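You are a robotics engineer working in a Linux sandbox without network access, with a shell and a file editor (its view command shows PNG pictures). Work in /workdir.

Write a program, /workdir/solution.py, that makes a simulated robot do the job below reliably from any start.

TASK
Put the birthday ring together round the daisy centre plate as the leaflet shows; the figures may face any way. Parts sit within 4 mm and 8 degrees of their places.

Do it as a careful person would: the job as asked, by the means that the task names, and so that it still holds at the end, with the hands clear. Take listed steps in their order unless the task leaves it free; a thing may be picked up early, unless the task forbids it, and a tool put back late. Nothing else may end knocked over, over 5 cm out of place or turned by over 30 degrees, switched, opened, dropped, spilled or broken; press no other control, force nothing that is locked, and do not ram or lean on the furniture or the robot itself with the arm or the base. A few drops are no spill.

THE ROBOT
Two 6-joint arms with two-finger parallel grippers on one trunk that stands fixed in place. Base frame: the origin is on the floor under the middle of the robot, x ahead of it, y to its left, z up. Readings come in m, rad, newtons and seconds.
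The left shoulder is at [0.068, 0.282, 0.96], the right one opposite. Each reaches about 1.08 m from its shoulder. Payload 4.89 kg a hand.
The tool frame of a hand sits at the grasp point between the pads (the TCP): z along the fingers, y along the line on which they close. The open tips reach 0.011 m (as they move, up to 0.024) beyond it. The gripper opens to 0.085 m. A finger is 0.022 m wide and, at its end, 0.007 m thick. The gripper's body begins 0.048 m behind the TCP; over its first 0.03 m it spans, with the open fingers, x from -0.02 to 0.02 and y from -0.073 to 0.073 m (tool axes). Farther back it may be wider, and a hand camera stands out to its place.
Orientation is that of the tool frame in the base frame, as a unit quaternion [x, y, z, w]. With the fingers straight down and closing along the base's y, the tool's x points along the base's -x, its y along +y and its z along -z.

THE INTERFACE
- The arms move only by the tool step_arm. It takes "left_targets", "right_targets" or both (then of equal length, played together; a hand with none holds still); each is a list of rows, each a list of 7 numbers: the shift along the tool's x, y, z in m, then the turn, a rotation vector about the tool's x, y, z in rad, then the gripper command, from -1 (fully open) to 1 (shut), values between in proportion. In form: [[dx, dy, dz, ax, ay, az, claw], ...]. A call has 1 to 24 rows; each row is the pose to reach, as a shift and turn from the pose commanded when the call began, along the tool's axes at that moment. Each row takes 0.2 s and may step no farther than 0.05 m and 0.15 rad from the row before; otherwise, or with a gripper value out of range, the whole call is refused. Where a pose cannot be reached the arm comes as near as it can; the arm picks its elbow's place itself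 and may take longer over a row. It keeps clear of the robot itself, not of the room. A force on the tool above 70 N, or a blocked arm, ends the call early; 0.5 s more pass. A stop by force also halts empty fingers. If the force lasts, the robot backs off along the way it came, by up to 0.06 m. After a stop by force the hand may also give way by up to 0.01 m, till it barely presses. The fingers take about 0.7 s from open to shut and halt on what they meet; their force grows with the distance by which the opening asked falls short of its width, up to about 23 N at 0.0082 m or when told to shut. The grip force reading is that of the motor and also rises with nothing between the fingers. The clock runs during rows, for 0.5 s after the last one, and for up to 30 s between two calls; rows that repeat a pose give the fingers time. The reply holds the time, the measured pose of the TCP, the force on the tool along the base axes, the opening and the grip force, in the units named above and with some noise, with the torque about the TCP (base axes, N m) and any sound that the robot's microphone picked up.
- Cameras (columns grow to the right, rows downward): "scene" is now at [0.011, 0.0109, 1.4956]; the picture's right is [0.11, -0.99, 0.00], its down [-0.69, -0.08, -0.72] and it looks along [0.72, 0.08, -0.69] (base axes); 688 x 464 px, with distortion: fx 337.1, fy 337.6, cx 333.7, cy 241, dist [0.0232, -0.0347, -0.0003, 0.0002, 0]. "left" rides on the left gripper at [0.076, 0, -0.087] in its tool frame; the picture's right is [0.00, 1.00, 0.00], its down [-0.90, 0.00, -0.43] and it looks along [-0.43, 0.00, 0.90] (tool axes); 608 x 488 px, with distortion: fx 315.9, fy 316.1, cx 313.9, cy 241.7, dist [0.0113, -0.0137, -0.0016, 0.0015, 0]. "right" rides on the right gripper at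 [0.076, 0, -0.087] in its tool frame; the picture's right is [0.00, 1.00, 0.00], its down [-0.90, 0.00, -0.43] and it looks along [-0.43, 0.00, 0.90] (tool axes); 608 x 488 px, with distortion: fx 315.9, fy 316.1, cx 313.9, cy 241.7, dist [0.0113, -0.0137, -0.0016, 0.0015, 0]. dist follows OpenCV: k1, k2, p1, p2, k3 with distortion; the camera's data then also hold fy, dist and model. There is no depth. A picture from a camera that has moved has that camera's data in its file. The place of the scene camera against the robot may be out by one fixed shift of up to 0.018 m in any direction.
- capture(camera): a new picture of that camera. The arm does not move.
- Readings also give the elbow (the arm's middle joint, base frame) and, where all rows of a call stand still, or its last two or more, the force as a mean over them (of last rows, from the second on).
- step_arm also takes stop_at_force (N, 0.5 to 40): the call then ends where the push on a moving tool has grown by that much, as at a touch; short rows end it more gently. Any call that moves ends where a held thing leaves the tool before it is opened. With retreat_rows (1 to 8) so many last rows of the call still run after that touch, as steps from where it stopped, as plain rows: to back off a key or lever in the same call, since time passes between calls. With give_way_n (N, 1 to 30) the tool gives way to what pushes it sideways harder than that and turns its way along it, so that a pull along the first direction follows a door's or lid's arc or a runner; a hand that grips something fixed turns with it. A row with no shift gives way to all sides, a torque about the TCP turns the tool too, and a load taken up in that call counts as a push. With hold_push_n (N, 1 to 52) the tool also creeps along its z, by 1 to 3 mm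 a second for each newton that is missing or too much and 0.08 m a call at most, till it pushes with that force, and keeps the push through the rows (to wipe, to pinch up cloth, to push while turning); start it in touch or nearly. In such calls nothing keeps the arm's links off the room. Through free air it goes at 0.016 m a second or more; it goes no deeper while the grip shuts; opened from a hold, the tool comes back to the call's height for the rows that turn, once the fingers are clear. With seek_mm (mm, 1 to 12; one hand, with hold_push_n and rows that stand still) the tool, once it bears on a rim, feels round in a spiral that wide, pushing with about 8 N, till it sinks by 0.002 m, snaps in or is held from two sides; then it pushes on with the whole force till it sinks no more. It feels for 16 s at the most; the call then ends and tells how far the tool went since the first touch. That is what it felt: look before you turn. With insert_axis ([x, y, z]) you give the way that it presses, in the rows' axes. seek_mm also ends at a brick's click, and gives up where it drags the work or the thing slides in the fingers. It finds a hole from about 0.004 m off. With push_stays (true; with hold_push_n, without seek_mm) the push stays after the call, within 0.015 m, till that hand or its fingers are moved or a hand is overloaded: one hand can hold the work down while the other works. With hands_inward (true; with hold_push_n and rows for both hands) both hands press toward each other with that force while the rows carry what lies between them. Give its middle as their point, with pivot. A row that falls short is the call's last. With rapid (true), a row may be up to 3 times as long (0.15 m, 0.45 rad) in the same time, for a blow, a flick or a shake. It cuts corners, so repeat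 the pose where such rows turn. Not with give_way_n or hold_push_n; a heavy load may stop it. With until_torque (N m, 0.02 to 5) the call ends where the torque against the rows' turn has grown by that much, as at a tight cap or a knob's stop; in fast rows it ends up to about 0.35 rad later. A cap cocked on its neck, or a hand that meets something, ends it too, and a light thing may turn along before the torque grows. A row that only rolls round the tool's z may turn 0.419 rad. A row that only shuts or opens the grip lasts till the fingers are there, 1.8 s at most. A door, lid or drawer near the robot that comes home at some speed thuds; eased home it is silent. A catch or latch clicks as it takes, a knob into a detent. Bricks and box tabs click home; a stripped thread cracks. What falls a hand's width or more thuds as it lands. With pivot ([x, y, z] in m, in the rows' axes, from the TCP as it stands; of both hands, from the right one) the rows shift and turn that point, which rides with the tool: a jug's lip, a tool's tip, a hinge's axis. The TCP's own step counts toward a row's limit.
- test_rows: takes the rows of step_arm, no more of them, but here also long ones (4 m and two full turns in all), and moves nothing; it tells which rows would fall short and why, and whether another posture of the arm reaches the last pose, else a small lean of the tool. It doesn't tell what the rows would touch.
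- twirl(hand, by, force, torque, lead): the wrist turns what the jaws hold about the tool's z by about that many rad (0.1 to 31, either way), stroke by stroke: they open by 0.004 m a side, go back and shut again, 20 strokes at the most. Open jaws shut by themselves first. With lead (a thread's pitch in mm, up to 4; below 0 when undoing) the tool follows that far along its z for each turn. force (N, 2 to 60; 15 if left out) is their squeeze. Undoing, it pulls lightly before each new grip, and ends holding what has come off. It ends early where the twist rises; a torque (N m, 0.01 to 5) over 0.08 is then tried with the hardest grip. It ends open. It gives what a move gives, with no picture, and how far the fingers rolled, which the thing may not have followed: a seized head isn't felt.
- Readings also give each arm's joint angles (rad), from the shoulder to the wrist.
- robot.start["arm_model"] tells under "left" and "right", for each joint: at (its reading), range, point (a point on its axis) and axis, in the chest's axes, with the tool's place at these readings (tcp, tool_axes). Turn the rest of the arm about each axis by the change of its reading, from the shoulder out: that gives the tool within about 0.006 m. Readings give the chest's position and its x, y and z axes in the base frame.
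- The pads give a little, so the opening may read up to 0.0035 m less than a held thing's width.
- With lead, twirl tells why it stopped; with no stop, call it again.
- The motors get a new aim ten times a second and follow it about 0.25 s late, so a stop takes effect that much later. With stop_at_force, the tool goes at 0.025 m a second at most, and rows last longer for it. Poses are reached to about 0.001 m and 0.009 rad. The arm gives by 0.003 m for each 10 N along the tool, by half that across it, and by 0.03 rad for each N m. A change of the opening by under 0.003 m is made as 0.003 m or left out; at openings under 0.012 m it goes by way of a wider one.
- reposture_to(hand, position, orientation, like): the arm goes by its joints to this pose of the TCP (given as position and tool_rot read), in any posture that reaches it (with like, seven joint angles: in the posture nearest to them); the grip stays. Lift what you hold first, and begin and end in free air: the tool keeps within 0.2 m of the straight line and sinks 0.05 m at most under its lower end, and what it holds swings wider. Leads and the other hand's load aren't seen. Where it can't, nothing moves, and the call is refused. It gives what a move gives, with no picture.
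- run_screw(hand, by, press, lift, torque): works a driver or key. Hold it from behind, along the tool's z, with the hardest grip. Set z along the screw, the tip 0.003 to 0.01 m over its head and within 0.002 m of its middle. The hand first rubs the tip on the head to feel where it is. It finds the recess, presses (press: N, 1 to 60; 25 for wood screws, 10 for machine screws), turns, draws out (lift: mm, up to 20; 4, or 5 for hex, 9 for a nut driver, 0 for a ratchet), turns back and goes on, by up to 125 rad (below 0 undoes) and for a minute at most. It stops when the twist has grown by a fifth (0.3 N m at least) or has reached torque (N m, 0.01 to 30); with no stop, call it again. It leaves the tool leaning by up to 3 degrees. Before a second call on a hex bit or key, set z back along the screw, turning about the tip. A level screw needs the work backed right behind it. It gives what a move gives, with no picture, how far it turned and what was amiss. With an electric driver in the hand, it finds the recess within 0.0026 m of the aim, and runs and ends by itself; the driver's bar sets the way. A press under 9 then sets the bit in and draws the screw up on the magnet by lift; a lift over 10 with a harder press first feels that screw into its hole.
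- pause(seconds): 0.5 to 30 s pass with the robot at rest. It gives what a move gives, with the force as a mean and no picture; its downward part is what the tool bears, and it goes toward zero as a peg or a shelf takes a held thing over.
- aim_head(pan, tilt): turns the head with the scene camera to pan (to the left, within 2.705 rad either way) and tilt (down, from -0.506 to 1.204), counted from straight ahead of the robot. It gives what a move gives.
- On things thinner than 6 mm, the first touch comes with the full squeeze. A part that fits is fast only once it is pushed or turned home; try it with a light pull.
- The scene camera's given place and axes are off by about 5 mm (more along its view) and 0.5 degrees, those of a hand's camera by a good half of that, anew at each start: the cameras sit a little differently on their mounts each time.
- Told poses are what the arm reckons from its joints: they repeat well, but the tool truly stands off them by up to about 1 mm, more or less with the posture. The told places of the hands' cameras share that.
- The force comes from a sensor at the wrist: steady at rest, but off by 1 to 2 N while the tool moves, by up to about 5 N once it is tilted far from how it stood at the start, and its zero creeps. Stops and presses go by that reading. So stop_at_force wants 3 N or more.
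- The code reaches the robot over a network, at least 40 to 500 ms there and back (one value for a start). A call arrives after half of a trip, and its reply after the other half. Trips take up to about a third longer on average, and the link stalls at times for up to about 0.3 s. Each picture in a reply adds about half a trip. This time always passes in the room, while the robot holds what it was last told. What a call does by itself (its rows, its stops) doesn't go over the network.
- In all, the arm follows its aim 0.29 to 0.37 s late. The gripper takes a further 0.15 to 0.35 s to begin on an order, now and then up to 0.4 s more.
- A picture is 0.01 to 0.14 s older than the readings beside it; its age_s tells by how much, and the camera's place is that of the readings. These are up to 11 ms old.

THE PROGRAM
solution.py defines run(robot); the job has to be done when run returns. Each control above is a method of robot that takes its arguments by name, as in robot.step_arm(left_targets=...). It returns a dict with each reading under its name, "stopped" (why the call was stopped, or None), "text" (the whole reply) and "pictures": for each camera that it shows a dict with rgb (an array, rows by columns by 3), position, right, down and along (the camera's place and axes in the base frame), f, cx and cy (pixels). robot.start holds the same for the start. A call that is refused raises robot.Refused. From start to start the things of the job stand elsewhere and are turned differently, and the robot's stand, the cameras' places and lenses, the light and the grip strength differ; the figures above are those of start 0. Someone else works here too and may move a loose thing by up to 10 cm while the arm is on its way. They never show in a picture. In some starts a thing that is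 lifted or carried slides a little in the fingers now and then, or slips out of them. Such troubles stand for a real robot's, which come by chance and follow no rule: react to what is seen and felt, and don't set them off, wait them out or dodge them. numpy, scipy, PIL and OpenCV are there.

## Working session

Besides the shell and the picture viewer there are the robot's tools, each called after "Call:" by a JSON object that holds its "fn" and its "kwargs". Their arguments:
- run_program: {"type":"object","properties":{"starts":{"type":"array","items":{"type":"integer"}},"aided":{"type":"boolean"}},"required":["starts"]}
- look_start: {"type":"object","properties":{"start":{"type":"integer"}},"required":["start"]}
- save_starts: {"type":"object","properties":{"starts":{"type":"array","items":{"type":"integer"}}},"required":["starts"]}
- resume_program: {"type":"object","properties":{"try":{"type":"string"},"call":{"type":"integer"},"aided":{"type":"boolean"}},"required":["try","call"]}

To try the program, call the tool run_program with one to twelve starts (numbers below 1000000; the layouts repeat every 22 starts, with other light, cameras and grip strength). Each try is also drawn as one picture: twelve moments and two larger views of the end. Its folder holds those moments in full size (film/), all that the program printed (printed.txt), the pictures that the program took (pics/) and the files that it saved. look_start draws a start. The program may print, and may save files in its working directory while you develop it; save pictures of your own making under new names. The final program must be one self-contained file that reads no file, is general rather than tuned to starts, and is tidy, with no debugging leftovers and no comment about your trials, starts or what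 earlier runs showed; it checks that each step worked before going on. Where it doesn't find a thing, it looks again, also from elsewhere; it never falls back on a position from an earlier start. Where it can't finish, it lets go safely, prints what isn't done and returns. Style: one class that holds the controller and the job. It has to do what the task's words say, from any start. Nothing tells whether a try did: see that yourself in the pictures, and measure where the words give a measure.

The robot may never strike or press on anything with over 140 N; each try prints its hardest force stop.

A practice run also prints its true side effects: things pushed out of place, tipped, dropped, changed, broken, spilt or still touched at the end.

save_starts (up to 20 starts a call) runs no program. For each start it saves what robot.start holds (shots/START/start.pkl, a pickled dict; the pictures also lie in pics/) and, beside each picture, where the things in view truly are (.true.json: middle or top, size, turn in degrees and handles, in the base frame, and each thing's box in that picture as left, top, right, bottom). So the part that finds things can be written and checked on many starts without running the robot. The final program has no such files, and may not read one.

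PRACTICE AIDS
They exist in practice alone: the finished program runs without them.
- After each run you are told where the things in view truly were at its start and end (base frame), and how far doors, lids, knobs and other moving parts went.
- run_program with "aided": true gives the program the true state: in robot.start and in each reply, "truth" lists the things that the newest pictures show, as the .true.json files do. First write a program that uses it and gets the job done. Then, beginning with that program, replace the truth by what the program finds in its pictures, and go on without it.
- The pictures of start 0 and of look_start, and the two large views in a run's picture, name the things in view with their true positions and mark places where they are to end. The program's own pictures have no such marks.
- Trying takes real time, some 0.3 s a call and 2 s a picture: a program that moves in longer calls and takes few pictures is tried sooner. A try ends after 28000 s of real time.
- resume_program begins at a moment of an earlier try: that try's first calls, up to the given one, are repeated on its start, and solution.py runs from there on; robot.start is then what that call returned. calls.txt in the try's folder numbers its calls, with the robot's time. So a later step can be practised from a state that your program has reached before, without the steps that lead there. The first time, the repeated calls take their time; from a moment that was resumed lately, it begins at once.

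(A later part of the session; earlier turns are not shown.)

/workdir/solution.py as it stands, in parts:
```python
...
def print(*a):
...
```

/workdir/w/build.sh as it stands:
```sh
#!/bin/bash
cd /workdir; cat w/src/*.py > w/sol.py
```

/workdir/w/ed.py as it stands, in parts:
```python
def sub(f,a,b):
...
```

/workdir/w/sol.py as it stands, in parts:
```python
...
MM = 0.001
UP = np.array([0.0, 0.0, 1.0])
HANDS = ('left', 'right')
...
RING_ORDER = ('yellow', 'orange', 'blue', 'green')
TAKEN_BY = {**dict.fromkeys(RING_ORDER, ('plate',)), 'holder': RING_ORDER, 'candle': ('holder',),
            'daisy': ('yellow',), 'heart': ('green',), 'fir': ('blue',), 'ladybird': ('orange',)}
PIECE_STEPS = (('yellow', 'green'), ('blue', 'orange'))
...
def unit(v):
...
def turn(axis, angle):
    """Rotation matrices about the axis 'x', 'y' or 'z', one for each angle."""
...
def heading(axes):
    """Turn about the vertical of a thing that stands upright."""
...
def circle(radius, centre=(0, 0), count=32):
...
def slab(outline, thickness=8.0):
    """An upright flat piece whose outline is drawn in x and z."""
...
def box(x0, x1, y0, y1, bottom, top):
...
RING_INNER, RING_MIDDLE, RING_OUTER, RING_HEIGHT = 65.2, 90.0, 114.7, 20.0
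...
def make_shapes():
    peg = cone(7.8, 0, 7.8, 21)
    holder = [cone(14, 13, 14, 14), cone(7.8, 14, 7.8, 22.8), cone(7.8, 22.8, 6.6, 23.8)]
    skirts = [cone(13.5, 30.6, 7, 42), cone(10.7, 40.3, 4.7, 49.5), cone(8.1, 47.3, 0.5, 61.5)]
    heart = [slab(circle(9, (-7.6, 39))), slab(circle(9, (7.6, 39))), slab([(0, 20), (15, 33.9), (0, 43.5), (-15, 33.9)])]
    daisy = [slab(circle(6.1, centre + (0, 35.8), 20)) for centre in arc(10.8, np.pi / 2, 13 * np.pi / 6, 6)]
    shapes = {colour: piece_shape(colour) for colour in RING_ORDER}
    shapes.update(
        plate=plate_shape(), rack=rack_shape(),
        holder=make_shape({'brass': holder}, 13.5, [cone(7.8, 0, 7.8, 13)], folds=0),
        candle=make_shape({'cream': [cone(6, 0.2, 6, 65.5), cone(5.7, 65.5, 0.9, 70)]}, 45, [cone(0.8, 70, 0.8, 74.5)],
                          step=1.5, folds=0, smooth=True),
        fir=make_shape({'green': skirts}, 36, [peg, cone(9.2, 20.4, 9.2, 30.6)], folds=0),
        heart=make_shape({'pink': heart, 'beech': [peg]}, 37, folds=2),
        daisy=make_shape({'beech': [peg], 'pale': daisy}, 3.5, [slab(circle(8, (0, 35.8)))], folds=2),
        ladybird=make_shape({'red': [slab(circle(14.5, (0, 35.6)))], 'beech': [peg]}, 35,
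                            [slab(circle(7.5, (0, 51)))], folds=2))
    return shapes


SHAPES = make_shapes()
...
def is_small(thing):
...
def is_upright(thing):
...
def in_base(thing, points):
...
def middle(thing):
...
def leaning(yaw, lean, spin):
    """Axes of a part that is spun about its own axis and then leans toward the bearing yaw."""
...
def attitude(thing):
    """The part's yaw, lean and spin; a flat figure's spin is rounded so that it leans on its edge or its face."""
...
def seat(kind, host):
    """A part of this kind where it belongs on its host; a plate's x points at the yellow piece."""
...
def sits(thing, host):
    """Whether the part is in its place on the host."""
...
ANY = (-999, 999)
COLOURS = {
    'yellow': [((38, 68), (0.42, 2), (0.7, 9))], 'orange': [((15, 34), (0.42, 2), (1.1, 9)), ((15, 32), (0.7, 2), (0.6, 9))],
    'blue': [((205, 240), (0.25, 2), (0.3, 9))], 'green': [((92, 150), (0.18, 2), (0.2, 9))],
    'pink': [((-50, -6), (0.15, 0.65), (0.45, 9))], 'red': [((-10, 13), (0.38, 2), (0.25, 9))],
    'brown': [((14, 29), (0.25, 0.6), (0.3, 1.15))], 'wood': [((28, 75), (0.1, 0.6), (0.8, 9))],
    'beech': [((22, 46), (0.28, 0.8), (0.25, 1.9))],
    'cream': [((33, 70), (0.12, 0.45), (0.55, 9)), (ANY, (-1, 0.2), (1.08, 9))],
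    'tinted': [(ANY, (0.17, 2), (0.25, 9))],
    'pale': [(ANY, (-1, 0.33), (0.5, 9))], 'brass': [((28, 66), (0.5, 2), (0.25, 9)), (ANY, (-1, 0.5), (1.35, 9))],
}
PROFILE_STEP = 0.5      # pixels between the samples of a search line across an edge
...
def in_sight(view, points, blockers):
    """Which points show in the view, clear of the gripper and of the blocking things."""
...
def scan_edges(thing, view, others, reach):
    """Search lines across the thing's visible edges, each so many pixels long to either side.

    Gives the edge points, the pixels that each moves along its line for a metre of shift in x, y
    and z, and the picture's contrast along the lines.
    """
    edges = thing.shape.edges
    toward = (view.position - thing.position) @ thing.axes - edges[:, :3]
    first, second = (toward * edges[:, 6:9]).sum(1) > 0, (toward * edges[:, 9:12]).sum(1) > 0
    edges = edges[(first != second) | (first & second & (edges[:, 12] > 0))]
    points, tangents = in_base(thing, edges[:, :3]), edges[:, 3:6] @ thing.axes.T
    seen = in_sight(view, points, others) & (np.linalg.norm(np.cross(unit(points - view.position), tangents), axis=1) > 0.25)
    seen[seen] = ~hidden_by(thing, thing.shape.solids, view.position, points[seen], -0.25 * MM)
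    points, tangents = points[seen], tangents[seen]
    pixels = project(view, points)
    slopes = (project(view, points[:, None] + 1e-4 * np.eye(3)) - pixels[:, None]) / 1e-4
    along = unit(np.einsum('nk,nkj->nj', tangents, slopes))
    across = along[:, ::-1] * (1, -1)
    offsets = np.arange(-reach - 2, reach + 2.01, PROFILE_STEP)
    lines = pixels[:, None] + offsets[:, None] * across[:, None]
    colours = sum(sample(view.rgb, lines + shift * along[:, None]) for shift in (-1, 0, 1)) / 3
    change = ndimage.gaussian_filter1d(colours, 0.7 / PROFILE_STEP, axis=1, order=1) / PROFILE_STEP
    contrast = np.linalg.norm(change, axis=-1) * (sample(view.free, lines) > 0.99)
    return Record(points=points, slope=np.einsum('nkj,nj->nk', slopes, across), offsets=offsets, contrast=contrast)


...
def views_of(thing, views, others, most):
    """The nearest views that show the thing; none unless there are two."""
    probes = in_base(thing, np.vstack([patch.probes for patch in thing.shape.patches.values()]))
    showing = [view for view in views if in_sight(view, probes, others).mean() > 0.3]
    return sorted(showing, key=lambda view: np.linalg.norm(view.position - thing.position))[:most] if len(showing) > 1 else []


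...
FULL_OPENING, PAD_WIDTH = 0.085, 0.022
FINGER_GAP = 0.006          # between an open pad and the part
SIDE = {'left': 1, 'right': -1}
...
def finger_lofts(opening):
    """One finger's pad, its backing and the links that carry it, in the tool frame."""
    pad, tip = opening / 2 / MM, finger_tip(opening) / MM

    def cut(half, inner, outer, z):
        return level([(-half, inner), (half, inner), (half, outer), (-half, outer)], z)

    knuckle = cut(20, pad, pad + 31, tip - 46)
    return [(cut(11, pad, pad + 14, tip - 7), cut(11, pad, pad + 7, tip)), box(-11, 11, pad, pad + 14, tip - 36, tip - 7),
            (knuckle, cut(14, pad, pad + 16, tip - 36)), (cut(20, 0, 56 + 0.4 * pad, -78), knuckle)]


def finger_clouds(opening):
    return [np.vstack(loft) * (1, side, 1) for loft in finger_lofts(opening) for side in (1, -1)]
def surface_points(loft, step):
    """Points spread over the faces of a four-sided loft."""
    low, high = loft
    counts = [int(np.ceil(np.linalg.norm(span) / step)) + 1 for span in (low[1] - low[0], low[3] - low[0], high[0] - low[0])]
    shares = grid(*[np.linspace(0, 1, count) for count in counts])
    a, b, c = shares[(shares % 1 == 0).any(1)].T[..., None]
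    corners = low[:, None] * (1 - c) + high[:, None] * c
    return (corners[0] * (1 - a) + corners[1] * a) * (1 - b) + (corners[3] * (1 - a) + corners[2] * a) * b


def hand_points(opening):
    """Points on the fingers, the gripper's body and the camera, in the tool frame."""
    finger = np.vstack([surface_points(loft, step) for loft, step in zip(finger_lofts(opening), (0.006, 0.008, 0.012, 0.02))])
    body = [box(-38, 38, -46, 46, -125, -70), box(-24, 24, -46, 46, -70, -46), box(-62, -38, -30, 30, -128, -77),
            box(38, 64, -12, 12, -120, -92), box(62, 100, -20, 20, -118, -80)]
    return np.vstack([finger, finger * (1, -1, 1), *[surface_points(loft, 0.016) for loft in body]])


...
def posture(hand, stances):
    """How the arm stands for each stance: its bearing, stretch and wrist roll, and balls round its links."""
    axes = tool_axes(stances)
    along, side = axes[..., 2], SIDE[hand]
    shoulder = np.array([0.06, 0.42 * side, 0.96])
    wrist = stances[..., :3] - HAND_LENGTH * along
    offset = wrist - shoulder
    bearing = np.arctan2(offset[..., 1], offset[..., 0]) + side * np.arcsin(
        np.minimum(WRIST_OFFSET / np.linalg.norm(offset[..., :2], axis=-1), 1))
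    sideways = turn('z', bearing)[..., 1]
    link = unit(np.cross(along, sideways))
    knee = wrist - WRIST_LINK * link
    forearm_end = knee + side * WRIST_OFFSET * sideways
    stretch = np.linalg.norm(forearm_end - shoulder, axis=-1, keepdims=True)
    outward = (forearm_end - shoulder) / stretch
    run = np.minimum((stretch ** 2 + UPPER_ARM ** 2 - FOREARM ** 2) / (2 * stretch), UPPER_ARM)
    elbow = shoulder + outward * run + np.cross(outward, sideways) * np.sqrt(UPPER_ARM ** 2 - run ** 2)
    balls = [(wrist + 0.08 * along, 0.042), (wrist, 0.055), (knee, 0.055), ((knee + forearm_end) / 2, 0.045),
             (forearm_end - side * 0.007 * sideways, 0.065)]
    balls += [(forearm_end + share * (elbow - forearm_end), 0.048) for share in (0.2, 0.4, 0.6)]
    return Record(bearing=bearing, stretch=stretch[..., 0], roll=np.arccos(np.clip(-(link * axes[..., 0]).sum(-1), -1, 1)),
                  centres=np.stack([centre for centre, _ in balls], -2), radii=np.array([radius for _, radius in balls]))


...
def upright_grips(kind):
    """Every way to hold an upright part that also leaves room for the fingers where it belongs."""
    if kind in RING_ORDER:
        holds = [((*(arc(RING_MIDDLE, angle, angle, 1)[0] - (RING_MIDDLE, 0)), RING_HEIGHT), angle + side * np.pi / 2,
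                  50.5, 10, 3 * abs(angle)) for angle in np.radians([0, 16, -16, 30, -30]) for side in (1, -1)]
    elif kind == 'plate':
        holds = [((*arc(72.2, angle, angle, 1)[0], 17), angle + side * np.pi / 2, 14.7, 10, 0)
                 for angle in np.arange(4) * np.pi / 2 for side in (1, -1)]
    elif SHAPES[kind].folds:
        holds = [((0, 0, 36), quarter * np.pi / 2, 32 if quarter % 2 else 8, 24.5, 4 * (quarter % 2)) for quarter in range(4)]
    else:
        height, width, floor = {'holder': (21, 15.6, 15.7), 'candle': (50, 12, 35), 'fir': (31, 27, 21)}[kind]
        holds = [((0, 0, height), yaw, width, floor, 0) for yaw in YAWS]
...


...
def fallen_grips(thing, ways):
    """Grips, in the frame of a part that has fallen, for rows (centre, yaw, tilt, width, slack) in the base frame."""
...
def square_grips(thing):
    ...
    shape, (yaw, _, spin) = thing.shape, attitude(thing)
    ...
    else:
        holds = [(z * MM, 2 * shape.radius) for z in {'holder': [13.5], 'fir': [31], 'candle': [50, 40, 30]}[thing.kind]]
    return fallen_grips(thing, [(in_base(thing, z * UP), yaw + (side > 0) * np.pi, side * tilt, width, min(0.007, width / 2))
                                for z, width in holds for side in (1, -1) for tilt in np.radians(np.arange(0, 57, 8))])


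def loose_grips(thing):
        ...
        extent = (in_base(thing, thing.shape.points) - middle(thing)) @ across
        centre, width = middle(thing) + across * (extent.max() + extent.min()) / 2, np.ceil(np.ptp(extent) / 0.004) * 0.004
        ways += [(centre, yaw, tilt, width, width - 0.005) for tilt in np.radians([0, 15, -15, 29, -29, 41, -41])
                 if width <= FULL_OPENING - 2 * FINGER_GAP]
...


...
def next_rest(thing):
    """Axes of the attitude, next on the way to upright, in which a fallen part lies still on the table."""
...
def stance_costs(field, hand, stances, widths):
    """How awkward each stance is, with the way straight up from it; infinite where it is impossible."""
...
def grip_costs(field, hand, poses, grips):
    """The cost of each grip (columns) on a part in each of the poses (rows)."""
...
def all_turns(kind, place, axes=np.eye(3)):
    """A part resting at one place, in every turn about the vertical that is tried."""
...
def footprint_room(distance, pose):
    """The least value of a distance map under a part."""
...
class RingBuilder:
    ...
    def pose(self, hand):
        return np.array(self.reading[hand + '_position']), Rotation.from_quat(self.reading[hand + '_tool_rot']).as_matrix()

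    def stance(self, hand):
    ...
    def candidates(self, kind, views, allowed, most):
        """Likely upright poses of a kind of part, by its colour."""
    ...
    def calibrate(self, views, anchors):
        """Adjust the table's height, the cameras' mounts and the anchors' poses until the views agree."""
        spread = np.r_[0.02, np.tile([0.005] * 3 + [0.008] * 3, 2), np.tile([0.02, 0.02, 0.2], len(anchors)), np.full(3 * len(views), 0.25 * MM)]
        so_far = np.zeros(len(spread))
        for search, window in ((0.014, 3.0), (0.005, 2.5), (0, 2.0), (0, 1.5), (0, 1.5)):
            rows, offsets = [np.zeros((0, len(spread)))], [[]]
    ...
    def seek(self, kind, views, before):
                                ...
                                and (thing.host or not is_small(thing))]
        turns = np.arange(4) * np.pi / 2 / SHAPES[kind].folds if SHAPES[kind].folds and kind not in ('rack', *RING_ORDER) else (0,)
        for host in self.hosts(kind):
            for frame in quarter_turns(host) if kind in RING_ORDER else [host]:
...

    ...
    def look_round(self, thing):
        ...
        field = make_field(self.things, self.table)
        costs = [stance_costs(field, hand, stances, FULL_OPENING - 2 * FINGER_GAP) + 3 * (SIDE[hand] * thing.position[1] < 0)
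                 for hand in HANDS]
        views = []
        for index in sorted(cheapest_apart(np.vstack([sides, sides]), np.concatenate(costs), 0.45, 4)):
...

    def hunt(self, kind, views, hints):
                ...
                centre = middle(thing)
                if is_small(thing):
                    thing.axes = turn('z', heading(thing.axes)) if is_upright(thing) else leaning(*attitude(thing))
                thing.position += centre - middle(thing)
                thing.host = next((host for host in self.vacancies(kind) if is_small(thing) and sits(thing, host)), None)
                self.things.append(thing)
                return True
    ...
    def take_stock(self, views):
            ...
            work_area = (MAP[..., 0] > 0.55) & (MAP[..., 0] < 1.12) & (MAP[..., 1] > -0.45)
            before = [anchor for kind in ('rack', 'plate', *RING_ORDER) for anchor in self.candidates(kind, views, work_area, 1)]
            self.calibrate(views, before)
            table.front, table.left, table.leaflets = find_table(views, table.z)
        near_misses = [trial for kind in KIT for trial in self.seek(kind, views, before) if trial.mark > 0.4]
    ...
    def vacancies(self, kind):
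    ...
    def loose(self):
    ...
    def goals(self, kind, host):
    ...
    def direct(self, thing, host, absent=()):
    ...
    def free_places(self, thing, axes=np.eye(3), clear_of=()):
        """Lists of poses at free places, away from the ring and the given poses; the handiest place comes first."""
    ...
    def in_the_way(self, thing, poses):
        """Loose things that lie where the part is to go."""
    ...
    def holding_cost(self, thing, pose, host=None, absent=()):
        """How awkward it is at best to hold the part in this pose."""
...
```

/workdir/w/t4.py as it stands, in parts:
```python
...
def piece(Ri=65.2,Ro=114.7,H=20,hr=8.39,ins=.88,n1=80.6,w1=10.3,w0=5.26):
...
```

```bash
cd /workdir/w && cat src/70_job.py
```

```text
    # --------------------------------------------------------------------------------- the ring

    def of_kind(self, kind):
        return [thing for thing in self.things if thing.kind == kind]

    def hosts(self, kind):
        """The parts of the ring, as far as it is built, that take a part of this kind."""
        return [thing for thing in self.things if thing.kind in TAKEN_BY.get(kind, ()) and (thing.host or thing.kind == 'plate')]

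    def vacancies(self, kind):
        return [host for host in self.hosts(kind) if not any(thing.host is host for thing in self.of_kind(kind))]

    def loose(self):
        return [thing for thing in self.standing() if not thing.host and thing.kind not in ('plate', 'rack')]

    def read_ring(self):
        """Turn the plate's frame so that its x points at the yellow piece's place, and note the pieces that are in."""
        pieces = [thing for thing in self.things if thing.kind in RING_ORDER]
        for plate in self.of_kind('plate'):
            plate.axes = max(quarter_turns(plate), key=lambda frame: sum(sits(piece, frame) for piece in pieces)).axes
            for piece in pieces:
                piece.host = plate if sits(piece, plate) else None

    def is_in(self, kind):
        return sum(bool(thing.host) for thing in self.of_kind(kind)) == KIT[kind]

    def next_step(self):
        """The kinds of part in the leaflet's first step that is not done."""
        for kinds in STEPS:
            open_kinds = [kind for kind in kinds if not self.is_in(kind)]
            if open_kinds:
                return open_kinds
        return []

    # --------------------------------------------------------------------------------- choosing

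    def plan(self, thing, starts, goals, host=None, absent=(), grips=None):
        """The cheapest hand and grip to move the part, for each pair of a start and a goal."""
        at_start = make_field(self.standing(thing, *absent), self.table)
        at_goal = make_field(self.standing(thing, host, *absent), self.table) if host else at_start
        if self.load:
            hands, grips, taking = [self.load.hand], [grip_of(self.load)], np.zeros((1, len(starts), 1))
        else:
            hands, grips = HANDS, grips or grips_on(starts[0])
            taking = np.array([grip_costs(at_start, hand, starts, grips) + [grip.cost for grip in grips] for hand in hands])
            usable = np.flatnonzero(np.isfinite(taking).any((0, 1))).tolist() or [0]
            grips, taking = [grips[i] for i in usable], taking[..., usable]
        costs = taking[:, :, None] + np.array([grip_costs(at_goal, hand, goals, grips) for hand in hands])[:, None]
        costs = np.moveaxis(costs, 0, 2).reshape(len(starts), len(goals), -1)
        return [[Record(thing=thing, goal=goal, host=host, cost=row[best], hand=hands[best // len(grips)],
                        grip=grips[best % len(grips)])
                 for goal, row, best in zip(goals, block, block.argmin(1))] for block in costs]

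    def goals(self, kind, host):
        place = seat(kind, host)
        return [place] if kind in RING_ORDER else all_turns(kind, place.position)

    def direct(self, thing, host, absent=()):
        return cheapest(self.plan(thing, [thing], self.goals(thing.kind, host), host, absent)[0])

    def free_places(self, thing, axes=np.eye(3), clear_of=()):
        """Lists of poses at free places, away from the ring and the given poses; the handiest place comes first."""
        taken = (height_map(self.standing(thing), self.table.z) > 0) | self.table.clutter
        if clear_of:
            taken |= distance_to(height_map(clear_of, self.table.z) > 0) < 0.04
        for plate in self.of_kind('plate'):
            taken |= np.linalg.norm(MAP - plate.position[:2], axis=-1) < RING_OUTER * MM + 0.012
        room = distance_to(taken | ~table_top(self.table))
        cells, spare = MAP[::4, ::4].reshape(-1, 2), room[::4, ::4].ravel()
        small = is_small(thing)
        costs = (np.linalg.norm(cells - (0.76, 0.05), axis=1) + 0.4 * np.linalg.norm(cells - thing.position[:2], axis=1)
                 - 5 * np.minimum(spare, 0.05 if small and is_upright(thing) else 0.08))
        costs[spare < (0.028 if small else 0.04)] = np.inf
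        for cell in cells[cheapest_apart(cells, costs, 0.04 if small else 0.02, 30)]:
            poses = [pose for pose in all_turns(thing.kind, (*cell, self.table.z), axes) if footprint_room(room, pose) > 0.008]
            if poses:
                yield poses

    def detour(self, thing, host, absent=(), places=None, grips=None):
        """The best move to a free place from which the part can go on: to its host, or to a lesser lean."""
        best = Record(cost=np.inf)
        if not self.load and not np.isfinite(self.plan(thing, [thing], [thing], None, absent, grips)[0][0].cost):
            return best
        for tried, poses in enumerate(places or self.free_places(thing)):
            moves = self.plan(thing, [thing], poses, None, absent, grips)[0]
            if (host or not (self.load or is_upright(poses[0]))) and np.isfinite(cheapest(moves).cost):
                goals = self.goals(thing.kind, host) if host else next(self.free_places(thing, next_rest(poses[0])), poses)
                for move, onward in zip(moves, self.plan(thing, poses, goals, host, absent)):
                    move.cost = 2.5 + 0.3 * move.cost + cheapest(onward).cost
            best = cheapest([best, *moves])
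            if best.cost < 3 + (0.3 if is_upright(thing) else 2) * tried:
                break
        return best

    def put_aside(self, thing, clear_of=(), absent=()):
        """A move to a free place, where the part is to stand or, if it cannot yet, to lie handier."""
        ways = [(np.eye(3), None)]
        if is_small(thing) and not is_upright(thing):
            ways += [(next_rest(thing), None), (thing.axes, None), (thing.axes, loose_grips(thing))]
        for axes, grips in ways:
            move = self.detour(thing, None, absent, self.free_places(thing, axes, clear_of), grips)
            if np.isfinite(move.cost):
                break
        return move

    def in_the_way(self, thing, poses):
        """Loose things that lie where the part is to go."""
        distance = distance_to(height_map(poses, self.table.z) > 0)
        return [other for other in self.loose() if other is not thing and footprint_room(distance, other) < 0.007]

    def along_table(self, thing, goal, hooks=None):
        """The move that draws the part along the table to the goal, or one that clears its way."""
        way = [make_thing(thing.kind, place, thing.axes) for place in np.linspace(thing.position, goal.position, 4)[1:]]
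        fixed = [other for other in self.standing(thing) if other.host or other.kind in ('plate', 'rack')]
        if footprint_room(distance_to(height_map(fixed, self.table.z) > 0), goal) < 0.004:
            return Record(cost=np.inf)
        for blocker in self.in_the_way(thing, way):
            return self.put_aside(blocker, way)
        return self.plan(thing, [thing], [goal], grips=hooks)[0][0]

    def draw_nearer(self, piece):
        """A move that brings a piece within reach of a grip, or nearer to that."""
        moves = [Record(cost=np.inf)]
        for bearing in np.radians([0, 24, -24, 180, 156, 204]):
            behind = piece.axes @ turn('z', bearing)[:, 0]
            for length in (0.04, 0.08) if behind[0] > 0.5 else ():
                goal = make_thing(piece.kind, piece.position - length * behind, piece.axes)
                moves.append(self.along_table(piece, goal, hooks_at(bearing)))
                moves[-1].cost += min(self.holding_cost(piece, goal), 12) + abs(np.sin(bearing))
        return cheapest(moves)

    def holding_cost(self, thing, pose, host=None, absent=()):
        """How awkward it is at best to hold the part in this pose."""
        return self.plan(thing, [pose], [pose], host, absent)[0][0].cost

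    def options(self, pairs):
        """Moves that further a step with these pairs of a part and a host, the most fitting first."""
        fallen = [thing for thing in self.loose() if not is_upright(thing)]
        for thing in fallen:
            yield self.put_aside(thing)
        pairs = [(thing, host) for thing, host in pairs if is_upright(thing)]
        pieces = [thing for thing, _ in pairs if thing.kind in RING_ORDER]
        for piece in pieces:
            if not np.isfinite(self.holding_cost(piece, piece, absent=self.loose())):
                yield self.draw_nearer(piece)
        moves = [self.direct(thing, host) for thing, host in pairs if not self.in_the_way(thing, [seat(thing.kind, host)])]
        moves.sort(key=lambda move: move.cost)
        for move in moves if pieces else ():
            if move.cost > EASY:
                yield cheapest([move, self.detour(move.thing, move.host)])
        best_for_place = {(move.thing.kind, id(move.host)): move for move in reversed(moves)}
        yield from sorted((move for move in best_for_place.values() if move.cost <= EASY), key=lambda move: -move.cost)
        for move in () if pieces else moves:
            yield cheapest([move, self.detour(move.thing, move.host)])
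        for thing, host in pairs:
            place = seat(thing.kind, host)
            for blocker in self.in_the_way(thing, [place]) or self.hindering(thing, host):
                yield self.put_aside(blocker, [thing, place])
        for piece in pieces:
            yield self.draw_nearer(piece)
        for thing in fallen:
            for blocker in self.hindering(thing, None):
                yield self.put_aside(blocker, [thing])

    def choose_move(self, kinds):
        """The next move of the step: a part into the ring if that goes well, else one that prepares for it."""
        pairs = [(thing, host) for kind in kinds for host in self.vacancies(kind) for thing in self.loose() if thing.kind == kind]
        for move in self.options(pairs):
            if np.isfinite(move.cost):
                return move
        raise RuntimeError('the ' + ' or the '.join(kinds) + (' cannot be reached' if pairs else ' is not found'))

    def hindering(self, thing, host):
        """The fewest loose things nearby without which the part could be put on the host, or else be stood up."""
        ends = [thing, seat(thing.kind, host)] if host else [thing]
        near = sorted((other for other in self.loose() if other is not thing), key=lambda other: min(
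            np.linalg.norm(other.position - end.position) for end in ends) - other.shape.radius)[:4]
        for group in [[other] for other in near] + [near]:
            move = self.direct(thing, host, group) if host else self.put_aside(thing, absent=group)
            if np.isfinite(move.cost) or host and np.isfinite(self.detour(thing, host, group).cost):
                return group
        return []

    def ring_cost(self, plate):
        """How awkward it is to put the four pieces round a plate in this pose."""
        small = [thing for thing in self.loose() if thing.kind not in RING_ORDER]
        cost = 0
        for index, kinds in enumerate(PIECE_STEPS):
            later = [kind for step in PIECE_STEPS[index + 1:] for kind in step]
            for piece in [piece for kind in kinds for piece in self.of_kind(kind)]:
                absent = small + [thing for thing in self.things if thing.kind not in (*later, 'rack') and not is_small(thing)]
                place = seat(piece.kind, plate)
                cost += min(self.direct(piece, plate, absent).cost, 6 + self.holding_cost(piece, place, plate, absent), 20)
                cost += sum(6 if other.kind in later else other.kind in kinds for other in self.in_the_way(piece, [place]))
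        return cost

    def plate_move(self, plate):
        """A short move of the plate to where the ring has more room, if it lacks that; else None."""
        places = plate.position + grid(*[np.arange(-10, 11) * 0.004] * 2, [0])
        shifts = np.linalg.norm(places - plate.position, axis=1)
        flat = (height_map(self.of_kind('rack'), self.table.z) > 0) | self.table.clutter
        off_table, far = ~table_top(self.table), MAP[..., 0] > 1.0
        crowding = np.maximum(places[:, 0] - 0.895, 0)
        for mask, gap, weight in ((flat, 0.009, 4), (off_table & ~far, 0.002, 2), (off_table & far, 0.03, 1)):
            crowding += weight * np.maximum(RING_OUTER * MM + gap - sample(distance_to(mask), cells_of(places)), 0)
        worthwhile = (shifts < 0.042) & (crowding < crowding[shifts.argmin()] - 0.014)
        for place in places[cheapest_apart(places, np.where(worthwhile, crowding + 0.2 * shifts, np.inf), 0.01, 6)]:
            move = self.along_table(plate, make_thing('plate', place, plate.axes))
            if np.isfinite(move.cost):
                return move
        return None

    def make_room(self, plate):
        """Shift the plate a little if the ring would not fit where it lies, and choose the yellow piece's tenon."""
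        for _ in range(5):
            move = self.plate_move(plate)
            if move:
                self.carry(move)
            if not move or move.thing is plate:
                break
        plate.axes = min(quarter_turns(plate), key=self.ring_cost).axes

    # --------------------------------------------------------------------------------- handling

    def look_down(self, hand, thing, stance, opening):
        """Hold the open hand over the part in this stance and find the part in the picture."""
        for extra in (0.0, 0.05):
            lift = top(thing) + 0.035 - stance[2] + finger_tip(opening)
            if extra:
                self.glide(hand, [raised(self.stance(hand), extra)])
            else:
                self.travel(hand, raised(stance, lift), opening)
            if self.confirm(thing, self.look(hand)):
                return
        raise RuntimeError(f'the {thing.kind} is not where it was')

    def reach(self, hand, thing, grip):
        """Bring the open fingers down to the part."""
        self.look_down(hand, thing, grip_stance(thing, grip), grip.width + 2 * FINGER_GAP)
        stance = unwound(hand, grip_stance(thing, grip))
        self.glide(hand, [raised(stance, top(thing) + 0.012 + finger_tip(grip.width) - stance[2])])
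        if self.feel_down(hand, stance, 0.005) > 0.003:
            raise RuntimeError(f'the fingers met something at the {thing.kind}')

    def grasp(self, hand, thing, grip):
        self.set_opening(hand, 0)
        opening = self.reading[hand + '_opening']
        if not -grip.slack < opening - grip.width < 0.003:
            self.set_opening(hand, grip.width + 2 * FINGER_GAP)
            raise RuntimeError(f'the fingers did not close on the {thing.kind}')
        position, axes = self.pose(hand)
        held = grip.axes.T @ (grip.centre - grip.position)
        held[[0, 2]] = ((in_base(thing, grip.centre) - position) @ axes)[[0, 2]]
        self.load = Record(hand=hand, thing=thing, width=min(grip.width, opening + MM), axes=grip.axes.T,
                           position=held - grip.axes.T @ grip.centre)
        if not is_small(thing) and is_upright(thing) and self.check_load(self.look(hand)) < 0.5:
            self.load = None
            self.set_opening(hand, grip.width + 2 * FINGER_GAP)
            raise RuntimeError(f'the {thing.kind} is not in the fingers as it should be')

    def draw_inland(self):
        """Bring a small load from near the table's edges farther in, so that it is not raised where it could be lost."""
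        hand, here = self.load.hand, self.stance(self.load.hand)
        inland = distance_to(~table_top(self.table) | (MAP[..., 0] > 1.1))
        shifts = grid(np.arange(-8, 9) * 0.015, np.arange(-8, 9) * 0.015, [0.006, 0.021, 0.03], [0], [0])
        gains = np.minimum(sample(inland, cells_of(middle(self.load.thing) + shifts[:, :3])), 0.13)
        gains = gains - gains[len(shifts) // 2] - 0.15 * np.linalg.norm(shifts[:, :2], axis=1) - shifts[:, 2]
        field = make_field(self.standing(), self.table)
        for shift in shifts[np.argsort(-gains)[:np.sum(gains > 0.005)]]:
            way = np.linspace(raised(here, shift[2]), here + shift, 24)
            if self.passable(hand, way, field).all():
                self.glide(hand, way[:1])
                self.glide(hand, way[1:])
                return

    def load_stance(self, goal):
        """The stance that brings the held part to the goal."""
        load = self.load
        stance = stance_of(goal.position, goal.axes @ load.axes.T)
        stance[:3] -= tool_axes(stance) @ load.position
        return unwound(load.hand, stance)

    def check_load(self, view):
        """See how the part really sits in the fingers, where it may have slid down."""
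        load = self.load
        thing = make_thing(load.thing.kind, load.thing.position, load.thing.axes)
        frame = turn('z', stance_of(view.tool_position, view.tool_axes)[3])
        slides = grid([0], [0], np.arange(-0.01, 0.0001, 0.0005), [0], [0], [0])
        share, _ = fit_edges(thing, [view], [], (0.0003, 0.0003, 0.0005, 0.002, 0.005, 0.005), slides, frame)
        load.position, load.axes = (thing.position - view.tool_position) @ view.tool_axes, view.tool_axes.T @ thing.axes
        self.track_load()
        return share

    def follow_host(self, host, view):
        """Find the host in the view, and take it that what sits on it has moved with it."""
        position, axes = host.position, host.axes
        if not self.confirm(host, view):
            raise RuntimeError(f'the {host.kind} is not where it was')
        change = host.axes @ axes.T
        for thing in self.things:
            if rests_on(thing, host):
                thing.position, thing.axes = host.position + change @ (thing.position - position), change @ thing.axes

    def put(self, goal, host):
        hand, thing = self.load.hand, self.load.thing
        rim = host.position[2] + host.shape.height - goal.position[2] if host else 0.004
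        for _ in range(3):
            self.travel(hand, raised(self.load_stance(goal), rim + 0.022))
            view = self.look(hand)
            self.check_load(view)
            if host:
                self.follow_host(host, view)
                place = seat(thing.kind, host)
                goal = place if thing.kind in RING_ORDER else make_thing(thing.kind, place.position, goal.axes)
            stance = self.load_stance(goal)
            self.glide(hand, [raised(stance, rim + 0.009)])
            press = 2 * MM if is_upright(goal) else -MM
            if self.feel_down(hand, raised(stance, -press), 0.002) < (rim - 0.003 if host else 0.014):
                break
        else:
            raise RuntimeError(f'the {thing.kind} does not go in')
        self.release(goal, host)

    def slide(self, goal):
        """Draw the held part along the table to the goal."""
        self.feel_down(self.load.hand, raised(self.load_stance(goal), 0.5 * MM), 0.004)
        self.release(goal, None)

    def pull(self, move):
        """Draw the part toward its goal with the finger tips behind it, and see where it has got to."""
        stance = grip_stance(move.goal, move.grip)
        self.feel_down(move.hand, stance, 0.004)
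        self.feel_down(move.hand, stance + np.r_[0.005 * unit(move.thing.position - move.goal.position), 0, 0], 0.004)
        move.thing.position = move.goal.position
        self.survey()

    def release(self, goal, host):
        """Let go, rise, and see that the part stays where it was put."""
        hand, thing, opening = self.load.hand, self.load.thing, self.load.width + 2 * FINGER_GAP
        self.load = None
        self.set_opening(hand, opening)
        thing.position[2] = goal.position[2]
        thing.axes = turn('z', heading(thing.axes @ goal.axes.T)) @ goal.axes
        stance = self.stance(hand)
        self.glide(hand, [raised(stance, top(thing) + 0.035 - stance[2] + finger_tip(opening))])
        if not is_upright(thing):
            self.survey()
            return
        view = self.look(hand)
        if host:
            self.follow_host(host, view)
        if not self.confirm(thing, view) or host and not sits(thing, host):
            raise RuntimeError(f'the {thing.kind} did not stay where it was put')
        thing.host, self.handled = host, None

    def carry(self, move):
        self.handled = move.thing
        self.reach(move.hand, move.thing, move.grip)
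        if not move.grip.width:
            self.pull(move)
            return
        self.grasp(move.hand, move.thing, move.grip)
        if move.thing.kind == 'plate':
            self.slide(move.goal)
            return
        if is_small(move.thing):
            self.draw_inland()
        self.put(move.goal, move.host)

    def set_down(self):
        """Put the held part on a free place."""
        move = self.put_aside(self.load.thing)
        if not np.isfinite(move.cost):
            raise RuntimeError(f'there is no free place for the {self.load.thing.kind}')
        self.put(move.goal, None)

    def withdraw(self, hand):
        """Lower what the hand still holds until it rests, let go, and draw the hand back."""
        if self.load and self.load.hand == hand:
            drop = in_base(self.load.thing, self.load.thing.shape.points)[:, 2].min() - self.table.z
            self.feel_down(hand, raised(self.stance(hand), -drop), 0.004)
            opening, self.load = self.load.width + 2 * FINGER_GAP, None
            self.set_opening(hand, opening)
        self.park(hand)

    # --------------------------------------------------------------------------------- the whole

    def build(self):
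        """Work through the leaflet's steps."""
        if not any(thing.host for thing in self.things):
            self.make_room(*self.of_kind('plate'))
        detours = 0
        while self.next_step() and not self.unseen():
            if detours == MOST_DETOURS:
                raise RuntimeError('the work makes no headway')
            move = self.choose_move(self.next_step())
            self.carry(move)
            detours = 0 if move.host else detours + 1

    def attempt(self, action, *arguments):
        """Carry out the action; False if it met with trouble."""
        try:
            action(*arguments)
        except (RuntimeError, self.robot.Refused) as trouble:
            print('Setback:', trouble)
            return False
        return True

    def run(self):
        """Survey and build by turns, until a survey finds the ring complete or nothing more can be done."""
        setbacks = record = 0
        while setbacks < MOST_SETBACKS:
            if (not self.load or self.attempt(self.set_down)) and self.attempt(self.survey):
                if self.unseen() or not self.next_step():
                    break
                self.attempt(self.build)
            placed = sum(bool(thing.host) for thing in self.things)
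            setbacks, record = 0 if placed > record else setbacks + 1, max(placed, record)
        for hand in sorted(HANDS, key=lambda hand: not (self.load and self.load.hand == hand)):
            self.attempt(self.withdraw, hand)
        if self.unseen():
            print('Not found:', ', '.join(self.unseen()))
        left = [kind for kinds in STEPS for kind in kinds if not self.is_in(kind)]
        print('Not put in: ' + ', '.join(left) if left else 'The ring is complete.')


def run(robot):
    RingBuilder(robot).run()
```

```bash
cd /workdir/w && python -m pyflakes sol.py 2>&1 | head; awk 'length>120 {print FILENAME": "FNR": "length}' src/*.py; python - <<'E'
import ast,re,collections
src=open('sol.py').read()
t=ast.parse(src)
names=set()
for n in ast.walk(t):
    if isinstance(n,(ast.FunctionDef,ast.ClassDef)): names.add(n.name)
for n in t.body:
    if isinstance(n,ast.Assign):
        for m in ast.walk(n):
            if isinstance(m,ast.Name) and isinstance(m.ctx,ast.Store): names.add(m.id)
for n in sorted(names):
    c=len(re.findall(r'\b'+n+r'\b',src))
    if c<2: print('unused',n)
# unused locals/args
for f in ast.walk(t):
    if isinstance(f,ast.FunctionDef):
        st=collections.Counter(); ld=collections.Counter()
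        for m in ast.walk(f):
            if isinstance(m,ast.Name):
                (st if isinstance(m.ctx,ast.Store) else ld)[m.id]+=1
        for a in f.args.args: st[a.arg]+=1
        for k in st:
            if not ld[k] and k not in('_','self'): print(f.name,'local unused',k)
E
```

```text
python3.13: No module named pyflakes
src/20_shapes.py: 169: 122
src/30_vision.py: 6: 125
src/30_vision.py: 113: 125
src/30_vision.py: 215: 126
src/40_arm.py: 31: 122
src/40_arm.py: 42: 125
src/40_arm.py: 51: 126
src/40_arm.py: 91: 123
src/40_arm.py: 92: 121
src/40_arm.py: 142: 126
src/40_arm.py: 169: 121
src/40_arm.py: 170: 125
src/40_arm.py: 180: 123
src/60_class.py: 40: 123
src/60_class.py: 184: 145
src/60_class.py: 250: 131
src/60_class.py: 312: 125
src/60_class.py: 341: 121
src/60_class.py: 351: 129
src/70_job.py: 8: 129
src/70_job.py: 45: 124
src/70_job.py: 75: 127
src/70_job.py: 87: 123
src/70_job.py: 146: 123
src/70_job.py: 167: 130
src/70_job.py: 191: 127
src/70_job.py: 193: 123
src/70_job.py: 194: 123
src/70_job.py: 262: 121
unused __init__
```

```bash
cd /workdir/w && cp sol.py sol_before_tidy.py && cat ed.py && python - <<'E'
from ed import *
sub('20',"""    heart = [slab(circle(9, (-7.6, 39))), slab(circle(9, (7.6, 39))), slab([(0, 20), (15, 33.9), (0, 43.5), (-15, 33.9)])]
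""","""    heart = [slab(circle(9, (-7.6, 39))), slab(circle(9, (7.6, 39))),
             slab([(0, 20), (15, 33.9), (0, 43.5), (-15, 33.9)])]
""")
sub('30',"""    'yellow': [((38, 68), (0.42, 2), (0.7, 9))], 'orange': [((15, 34), (0.42, 2), (1.1, 9)), ((15, 32), (0.7, 2), (0.6, 9))],
    'blue': [((205, 240), (0.25, 2), (0.3, 9))], 'green': [((92, 150), (0.18, 2), (0.2, 9))],
    'pink': [((-50, -6), (0.15, 0.65), (0.45, 9))], 'red': [((-10, 13), (0.38, 2), (0.25, 9))],
    'brown': [((14, 29), (0.25, 0.6), (0.3, 1.15))], 'wood': [((28, 75), (0.1, 0.6), (0.8, 9))],
""","""    'yellow': [((38, 68), (0.42, 2), (0.7, 9))],
    'orange': [((15, 34), (0.42, 2), (1.1, 9)), ((15, 32), (0.7, 2), (0.6, 9))],
    'blue': [((205, 240), (0.25, 2), (0.3, 9))],
    'green': [((92, 150), (0.18, 2), (0.2, 9))],
    'pink': [((-50, -6), (0.15, 0.65), (0.45, 9))],
    'red': [((-10, 13), (0.38, 2), (0.25, 9))],
    'brown': [((14, 29), (0.25, 0.6), (0.3, 1.15))],
    'wood': [((28, 75), (0.1, 0.6), (0.8, 9))],
""")
sub('30',"""    'pale': [(ANY, (-1, 0.33), (0.5, 9))], 'brass': [((28""","""    'pale': [(ANY, (-1, 0.33), (0.5, 9))],
    'brass': [((28""")
sub('30',"""    seen = in_sight(view, points, others) & (np.linalg.norm(np.cross(unit(points - view.position), tangents), axis=1) > 0.25)
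""","""    side_on = np.linalg.norm(np.cross(unit(points - view.position), tangents), axis=1) > 0.25
    seen = in_sight(view, points, others) & side_on
""")
sub('30',"""    return sorted(showing, key=lambda view: np.linalg.norm(view.position - thing.position))[:most] if len(showing) > 1 else []
""","""    showing.sort(key=lambda view: np.linalg.norm(view.position - thing.position))
    return showing[:most] if len(showing) > 1 else []
""")
sub('40',"""    return [(cut(11, pad, pad + 14, tip - 7), cut(11, pad, pad + 7, tip)), box(-11, 11, pad, pad + 14, tip - 36, tip - 7),
            (knuckle, cut(14, pad, pad + 16, tip - 36)), (cut(20, 0, 56 + 0.4 * pad, -78), knuckle)]
""","""    return [(cut(11, pad, pad + 14, tip - 7), cut(11, pad, pad + 7, tip)),
            box(-11, 11, pad, pad + 14, tip - 36, tip - 7),
            (knuckle, cut(14, pad, pad + 16, tip - 36)),
            (cut(20, 0, 56 + 0.4 * pad, -78), knuckle)]
""")
sub('40',"""    counts = [int(np.ceil(np.linalg.norm(span) / step)) + 1 for span in (low[1] - low[0], low[3] - low[0], high[0] - low[0])]
""","""    spans = low[1] - low[0], low[3] - low[0], high[0] - low[0]
    counts = [int(np.ceil(np.linalg.norm(span) / step)) + 1 for span in spans]
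""")
sub('40',"""    finger = np.vstack([surface_points(loft, step) for loft, step in zip(finger_lofts(opening), (0.006, 0.008, 0.012, 0.02))])
""","""    finger = np.vstack([surface_points(loft, step)
                        for loft, step in zip(finger_lofts(opening), (0.006, 0.008, 0.012, 0.02))])
""")
sub('40',"""    return Record(bearing=bearing, stretch=stretch[..., 0], roll=np.arccos(np.clip(-(link * axes[..., 0]).sum(-1), -1, 1)),
                  centres=np.stack([centre for centre, _ in balls], -2), radii=np.array([radius for _, radius in balls]))
""","""    centres, radii = zip(*balls)
    return Record(bearing=bearing, stretch=stretch[..., 0], centres=np.stack(centres, -2), radii=np.array(radii),
                  roll=np.arccos(np.clip(-(link * axes[..., 0]).sum(-1), -1, 1)))
""")
sub('40',"""        holds = [((0, 0, 36), quarter * np.pi / 2, 32 if quarter % 2 else 8, 24.5, 4 * (quarter % 2)) for quarter in range(4)]
""","""        holds = [((0, 0, 36), quarter * np.pi / 2, 32 if quarter % 2 else 8, 24.5, 4 * (quarter % 2))
                 for quarter in range(4)]
""")
sub('40',"""        holds = [(z * MM, 2 * shape.radius) for z in {'holder': [13.5], 'fir': [31], 'candle': [50, 40, 30]}[thing.kind]]
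    return fallen_grips(thing, [(in_base(thing, z * UP), yaw + (side > 0) * np.pi, side * tilt, width, min(0.007, width / 2))
                                for z, width in holds for side in (1, -1) for tilt in np.radians(np.arange(0, 57, 8))])
""","""        heights = {'holder': [13.5], 'fir': [31], 'candle': [50, 40, 30]}[thing.kind]
        holds = [(z * MM, 2 * shape.radius) for z in heights]
    ways = [(in_base(thing, z * UP), yaw + (side > 0) * np.pi, side * tilt, width, min(0.007, width / 2))
            for z, width in holds for side in (1, -1) for tilt in np.radians(np.arange(0, 57, 8))]
    return fallen_grips(thing, ways)
""")
sub('40',"""        centre, width = middle(thing) + across * (extent.max() + extent.min()) / 2, np.ceil(np.ptp(extent) / 0.004) * 0.004
""","""        centre = middle(thing) + across * (extent.max() + extent.min()) / 2
        width = np.ceil(np.ptp(extent) / 0.004) * 0.004
""")
sub('60',"""        return np.array(self.reading[hand + '_position']), Rotation.from_quat(self.reading[hand + '_tool_rot']).as_matrix()
""","""        axes = Rotation.from_quat(self.reading[hand + '_tool_rot']).as_matrix()
        return np.array(self.reading[hand + '_position']), axes
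""")
sub('60',"""np.tile([0.02, 0.02, 0.2], len(anchors)), np.full(3 * len(views), 0.25 * MM)]
""","""np.tile([0.02, 0.02, 0.2], len(anchors)),
                       np.full(3 * len(views), 0.25 * MM)]
""")
sub('60',"""        turns = np.arange(4) * np.pi / 2 / SHAPES[kind].folds if SHAPES[kind].folds and kind not in ('rack', *RING_ORDER) else (0,)
""","""        folds = SHAPES[kind].folds
        turns = np.arange(4) * np.pi / 2 / folds if folds and kind not in ('rack', *RING_ORDER) else (0,)
""")
sub('60',"""        costs = [stance_costs(field, hand, stances, FULL_OPENING - 2 * FINGER_GAP) + 3 * (SIDE[hand] * thing.position[1] < 0)
                 for hand in HANDS]
""","""        costs = [stance_costs(field, hand, stances, FULL_OPENING - 2 * FINGER_GAP)
                 + 3 * (SIDE[hand] * thing.position[1] < 0) for hand in HANDS]
""")
sub('60',"""                thing.host = next((host for host in self.vacancies(kind) if is_small(thing) and sits(thing, host)), None)
""","""                if is_small(thing):
                    thing.host = next((host for host in self.vacancies(kind) if sits(thing, host)), None)
""")
sub('60',"""            before = [anchor for kind in ('rack', 'plate', *RING_ORDER) for anchor in self.candidates(kind, views, work_area, 1)]
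""","""            before = [anchor for kind in ('rack', 'plate', *RING_ORDER)
                      for anchor in self.candidates(kind, views, work_area, 1)]
""")
sub('70',"""        return [thing for thing in self.things if thing.kind in TAKEN_BY.get(kind, ()) and (thing.host or thing.kind == 'plate')]
""","""        return [thing for thing in self.things
                if thing.kind in TAKEN_BY.get(kind, ()) and (thing.host or thing.kind == 'plate')]
""")
sub('70',"""            taking = np.array([grip_costs(at_start, hand, starts, grips) + [grip.cost for grip in grips] for hand in hands])
""","""            taking = np.array([grip_costs(at_start, hand, starts, grips) for hand in hands])
            taking += [grip.cost for grip in grips]
""")
sub('70',"""            poses = [pose for pose in all_turns(thing.kind, (*cell, self.table.z), axes) if footprint_room(room, pose) > 0.008]
""","""            poses = [pose for pose in all_turns(thing.kind, (*cell, self.table.z), axes)
                     if footprint_room(room, pose) > 0.008]
""")
sub('70',"""                goals = self.goals(thing.kind, host) if host else next(self.free_places(thing, next_rest(poses[0])), poses)
""","""                goals = (self.goals(thing.kind, host) if host
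                         else next(self.free_places(thing, next_rest(poses[0])), poses))
""")
sub('70',"""        moves = [self.direct(thing, host) for thing, host in pairs if not self.in_the_way(thing, [seat(thing.kind, host)])]
""","""        moves = [self.direct(thing, host) for thing, host in pairs
                 if not self.in_the_way(thing, [seat(thing.kind, host)])]
""")
sub('70',"""        pairs = [(thing, host) for kind in kinds for host in self.vacancies(kind) for thing in self.loose() if thing.kind == kind]
""","""        pairs = [(thing, host) for kind in kinds for host in self.vacancies(kind)
                 for thing in self.loose() if thing.kind == kind]
""")
sub('70',"""                absent = small + [thing for thing in self.things if thing.kind not in (*later, 'rack') and not is_small(thing)]
                place = seat(piece.kind, plate)
                cost += min(self.direct(piece, plate, absent).cost, 6 + self.holding_cost(piece, place, plate, absent), 20)
                cost += sum(6 if other.kind in later else other.kind in kinds for other in self.in_the_way(piece, [place]))
""","""                place = seat(piece.kind, plate)
                by_detour = 6 + self.holding_cost(piece, place, plate, absent)
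                blockers = self.in_the_way(piece, [place])
                cost += min(self.direct(piece, plate, absent).cost, by_detour, 20)
                cost += sum(6 if other.kind in later else other.kind in kinds for other in blockers)
""")
sub('70',"""            later = [kind for step in PIECE_STEPS[index + 1:] for kind in step]
""","""            later = [kind for step in PIECE_STEPS[index + 1:] for kind in step]
            absent = small + [thing for thing in self.things
                              if thing.kind not in (*later, 'rack') and not is_small(thing)]
""")
sub('70',"""        \"\"\"Bring a small load from near the table's edges farther in, so that it is not raised where it could be lost.\"\"\"
""","""        \"\"\"Bring a small load in from near the table's edges, so that it is not raised where it could be lost.\"\"\"
""")
E
./build.sh; awk 'length>120 {print FILENAME": "FNR": "length}' src/*.py; diff sol_before_tidy.py sol.py | grep -c '^>' ; grep -n "is_small(thing):" -A3 src/60_class.py | sed -n 1,40p
```

```text
def sub(f,a,b):
    import glob
    f,=glob.glob('/workdir/w/src/'+f+'*')
    s=open(f).read(); assert s.count(a)==1,(f,a,s.count(a)); open(f,'w').write(s.replace(a,b))
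def cut(f,a,b,new):
    """replace from marker a up to (not including) marker b"""
    import glob
    f,=glob.glob('/workdir/w/src/'+f+'*')
    s=open(f).read(); assert s.count(a)==1,(f,a,s.count(a)); i=s.index(a); j=s.index(b,i+1) if b else len(s)
    open(f,'w').write(s[:i]+new+s[j:])
67
341:                if is_small(thing):
342-                    thing.axes = turn('z', heading(thing.axes)) if is_upright(thing) else leaning(*attitude(thing))
343-                thing.position += centre - middle(thing)
344:                if is_small(thing):
345-                    thing.host = next((host for host in self.vacancies(kind) if sits(thing, host)), None)
346-                self.things.append(thing)
347-                return True
```

```bash
cd /workdir/w && python - <<'E'
from ed import *
sub('60',"""                centre = middle(thing)
                if is_small(thing):
                    thing.axes = turn('z', heading(thing.axes)) if is_upright(thing) else leaning(*attitude(thing))
                thing.position += centre - middle(thing)
                if is_small(thing):
                    thing.host""","""                if is_small(thing):
                    centre = middle(thing)
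                    thing.axes = turn('z', heading(thing.axes)) if is_upright(thing) else leaning(*attitude(thing))
                    thing.position += centre - middle(thing)
                    thing.host""")
sub('70',"""        fallen = [thing for thing in self.loose() if not is_upright(thing)]
""","""        on_a_piece = self.table.z + (RING_HEIGHT - 3) * MM
        fallen = [thing for thing in self.loose() if not is_upright(thing) or thing.position[2] > on_a_piece]
""")
E
./build.sh; awk 'length>120' sol.py; cat x_tilt.py; cat sum.sh; cat par.sh p8.sh; ls ../runs 2>/dev/null | tail -5; ls ..; cat t10.py | head -60
```

```text
class Tilt(Debug):
    def next_step(self):
        return [k for k in super().next_step() if k in ('yellow', 'green')]

    def run(self):
        self.survey()
        t, = self.of_kind('yellow')
        m = self.plan(t, [t], [t])[0][0]
        self.handled = t
        self.reach(m.hand, t, m.grip)
        self.grasp(m.hand, t, m.grip)
        which = int(self.of_kind('plate')[0].position[0] * 1000) % 3
        other, = self.of_kind(('blue', 'plate', 'blue')[which])
        place = other.position + [(-0.035, 0.0, 0.026), (-0.085, 0.01, 0.026), (-0.02, -0.05, 0.026)][which]
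        self.travel(m.hand, self.load_stance(make_thing(t.kind, place, t.axes @ turn('z', 0.3 * which))))
        self.load = None
        self.set_opening(m.hand, 0.08)
        self.say('dropped', which)
        super().run()

MOST_LOOKS = 80
def run(robot):
    try:
        Tilt(robot).run()
    except SystemExit:
        print('stopped for study')
#!/bin/bash
for d in /workdir/runs/$1_*; do echo "== $d"; grep -hE "Setback|SLIP|TRUE|close|False|stock|LEAN|Not |complete|study|Error" $d/printed.txt | cut -c1-${2:-170}; done
#!/bin/bash
export OMP_NUM_THREADS=1 OPENBLAS_NUM_THREADS=1
python $1 0 1 2 3 4 5 6 7 8 9 > /tmp/o1 2>&1 & python $1 10 11 12 13 14 15 16 17 18 19 > /tmp/o2 2>&1; wait; cat /tmp/o1 /tmp/o2
#!/bin/bash
export OMP_NUM_THREADS=1 OPENBLAS_NUM_THREADS=1; /workdir/w/build.sh
python $1 0 1 2 3 4 > /tmp/o1 2>&1 & python $1 5 6 7 > /tmp/o2 2>&1; wait; cat /tmp/o1 /tmp/o2
021_start40
022_start29
022_start32
022_start35
022_start38
pics
runs
shots
solution.py
start0
w
from t0 import *
class Sim(RingBuilder):
    def carry(self,m):
        st=grip_stance(m.thing,m.grip); en=grip_stance(m.goal,m.grip)
        self.log.append('%s%s:%s%.1f(%d)'%(m.thing.kind[:3],'' if m.host else 'PULL' if not m.grip.width else '>>',m.hand[0],m.cost,np.degrees(st[4])))
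        m.thing.position,m.thing.axes,m.thing.host=m.goal.position.copy(),m.goal.axes.copy(),m.host
def load(s):
    l=pickle.load(open(f'/workdir/w/sv{s}/s_left0.pkl','rb'))['last']
    b=Sim(Record(start=l,Refused=KeyError)); b.table,th=pickle.load(open(f'st{s}.pkl','rb')); b.things=[make_thing(*t) for t in th]; b.log=[]
    return b
if __name__=='__main__':
  for s in map(int,sys.argv[1:]):
    t0=time.time(); b=load(s)
    try: b.build()
    except RuntimeError as e: b.log.append('ERR '+str(e))
    print(s,'%.0fs'%(time.time()-t0),' '.join(b.log),flush=True)
```

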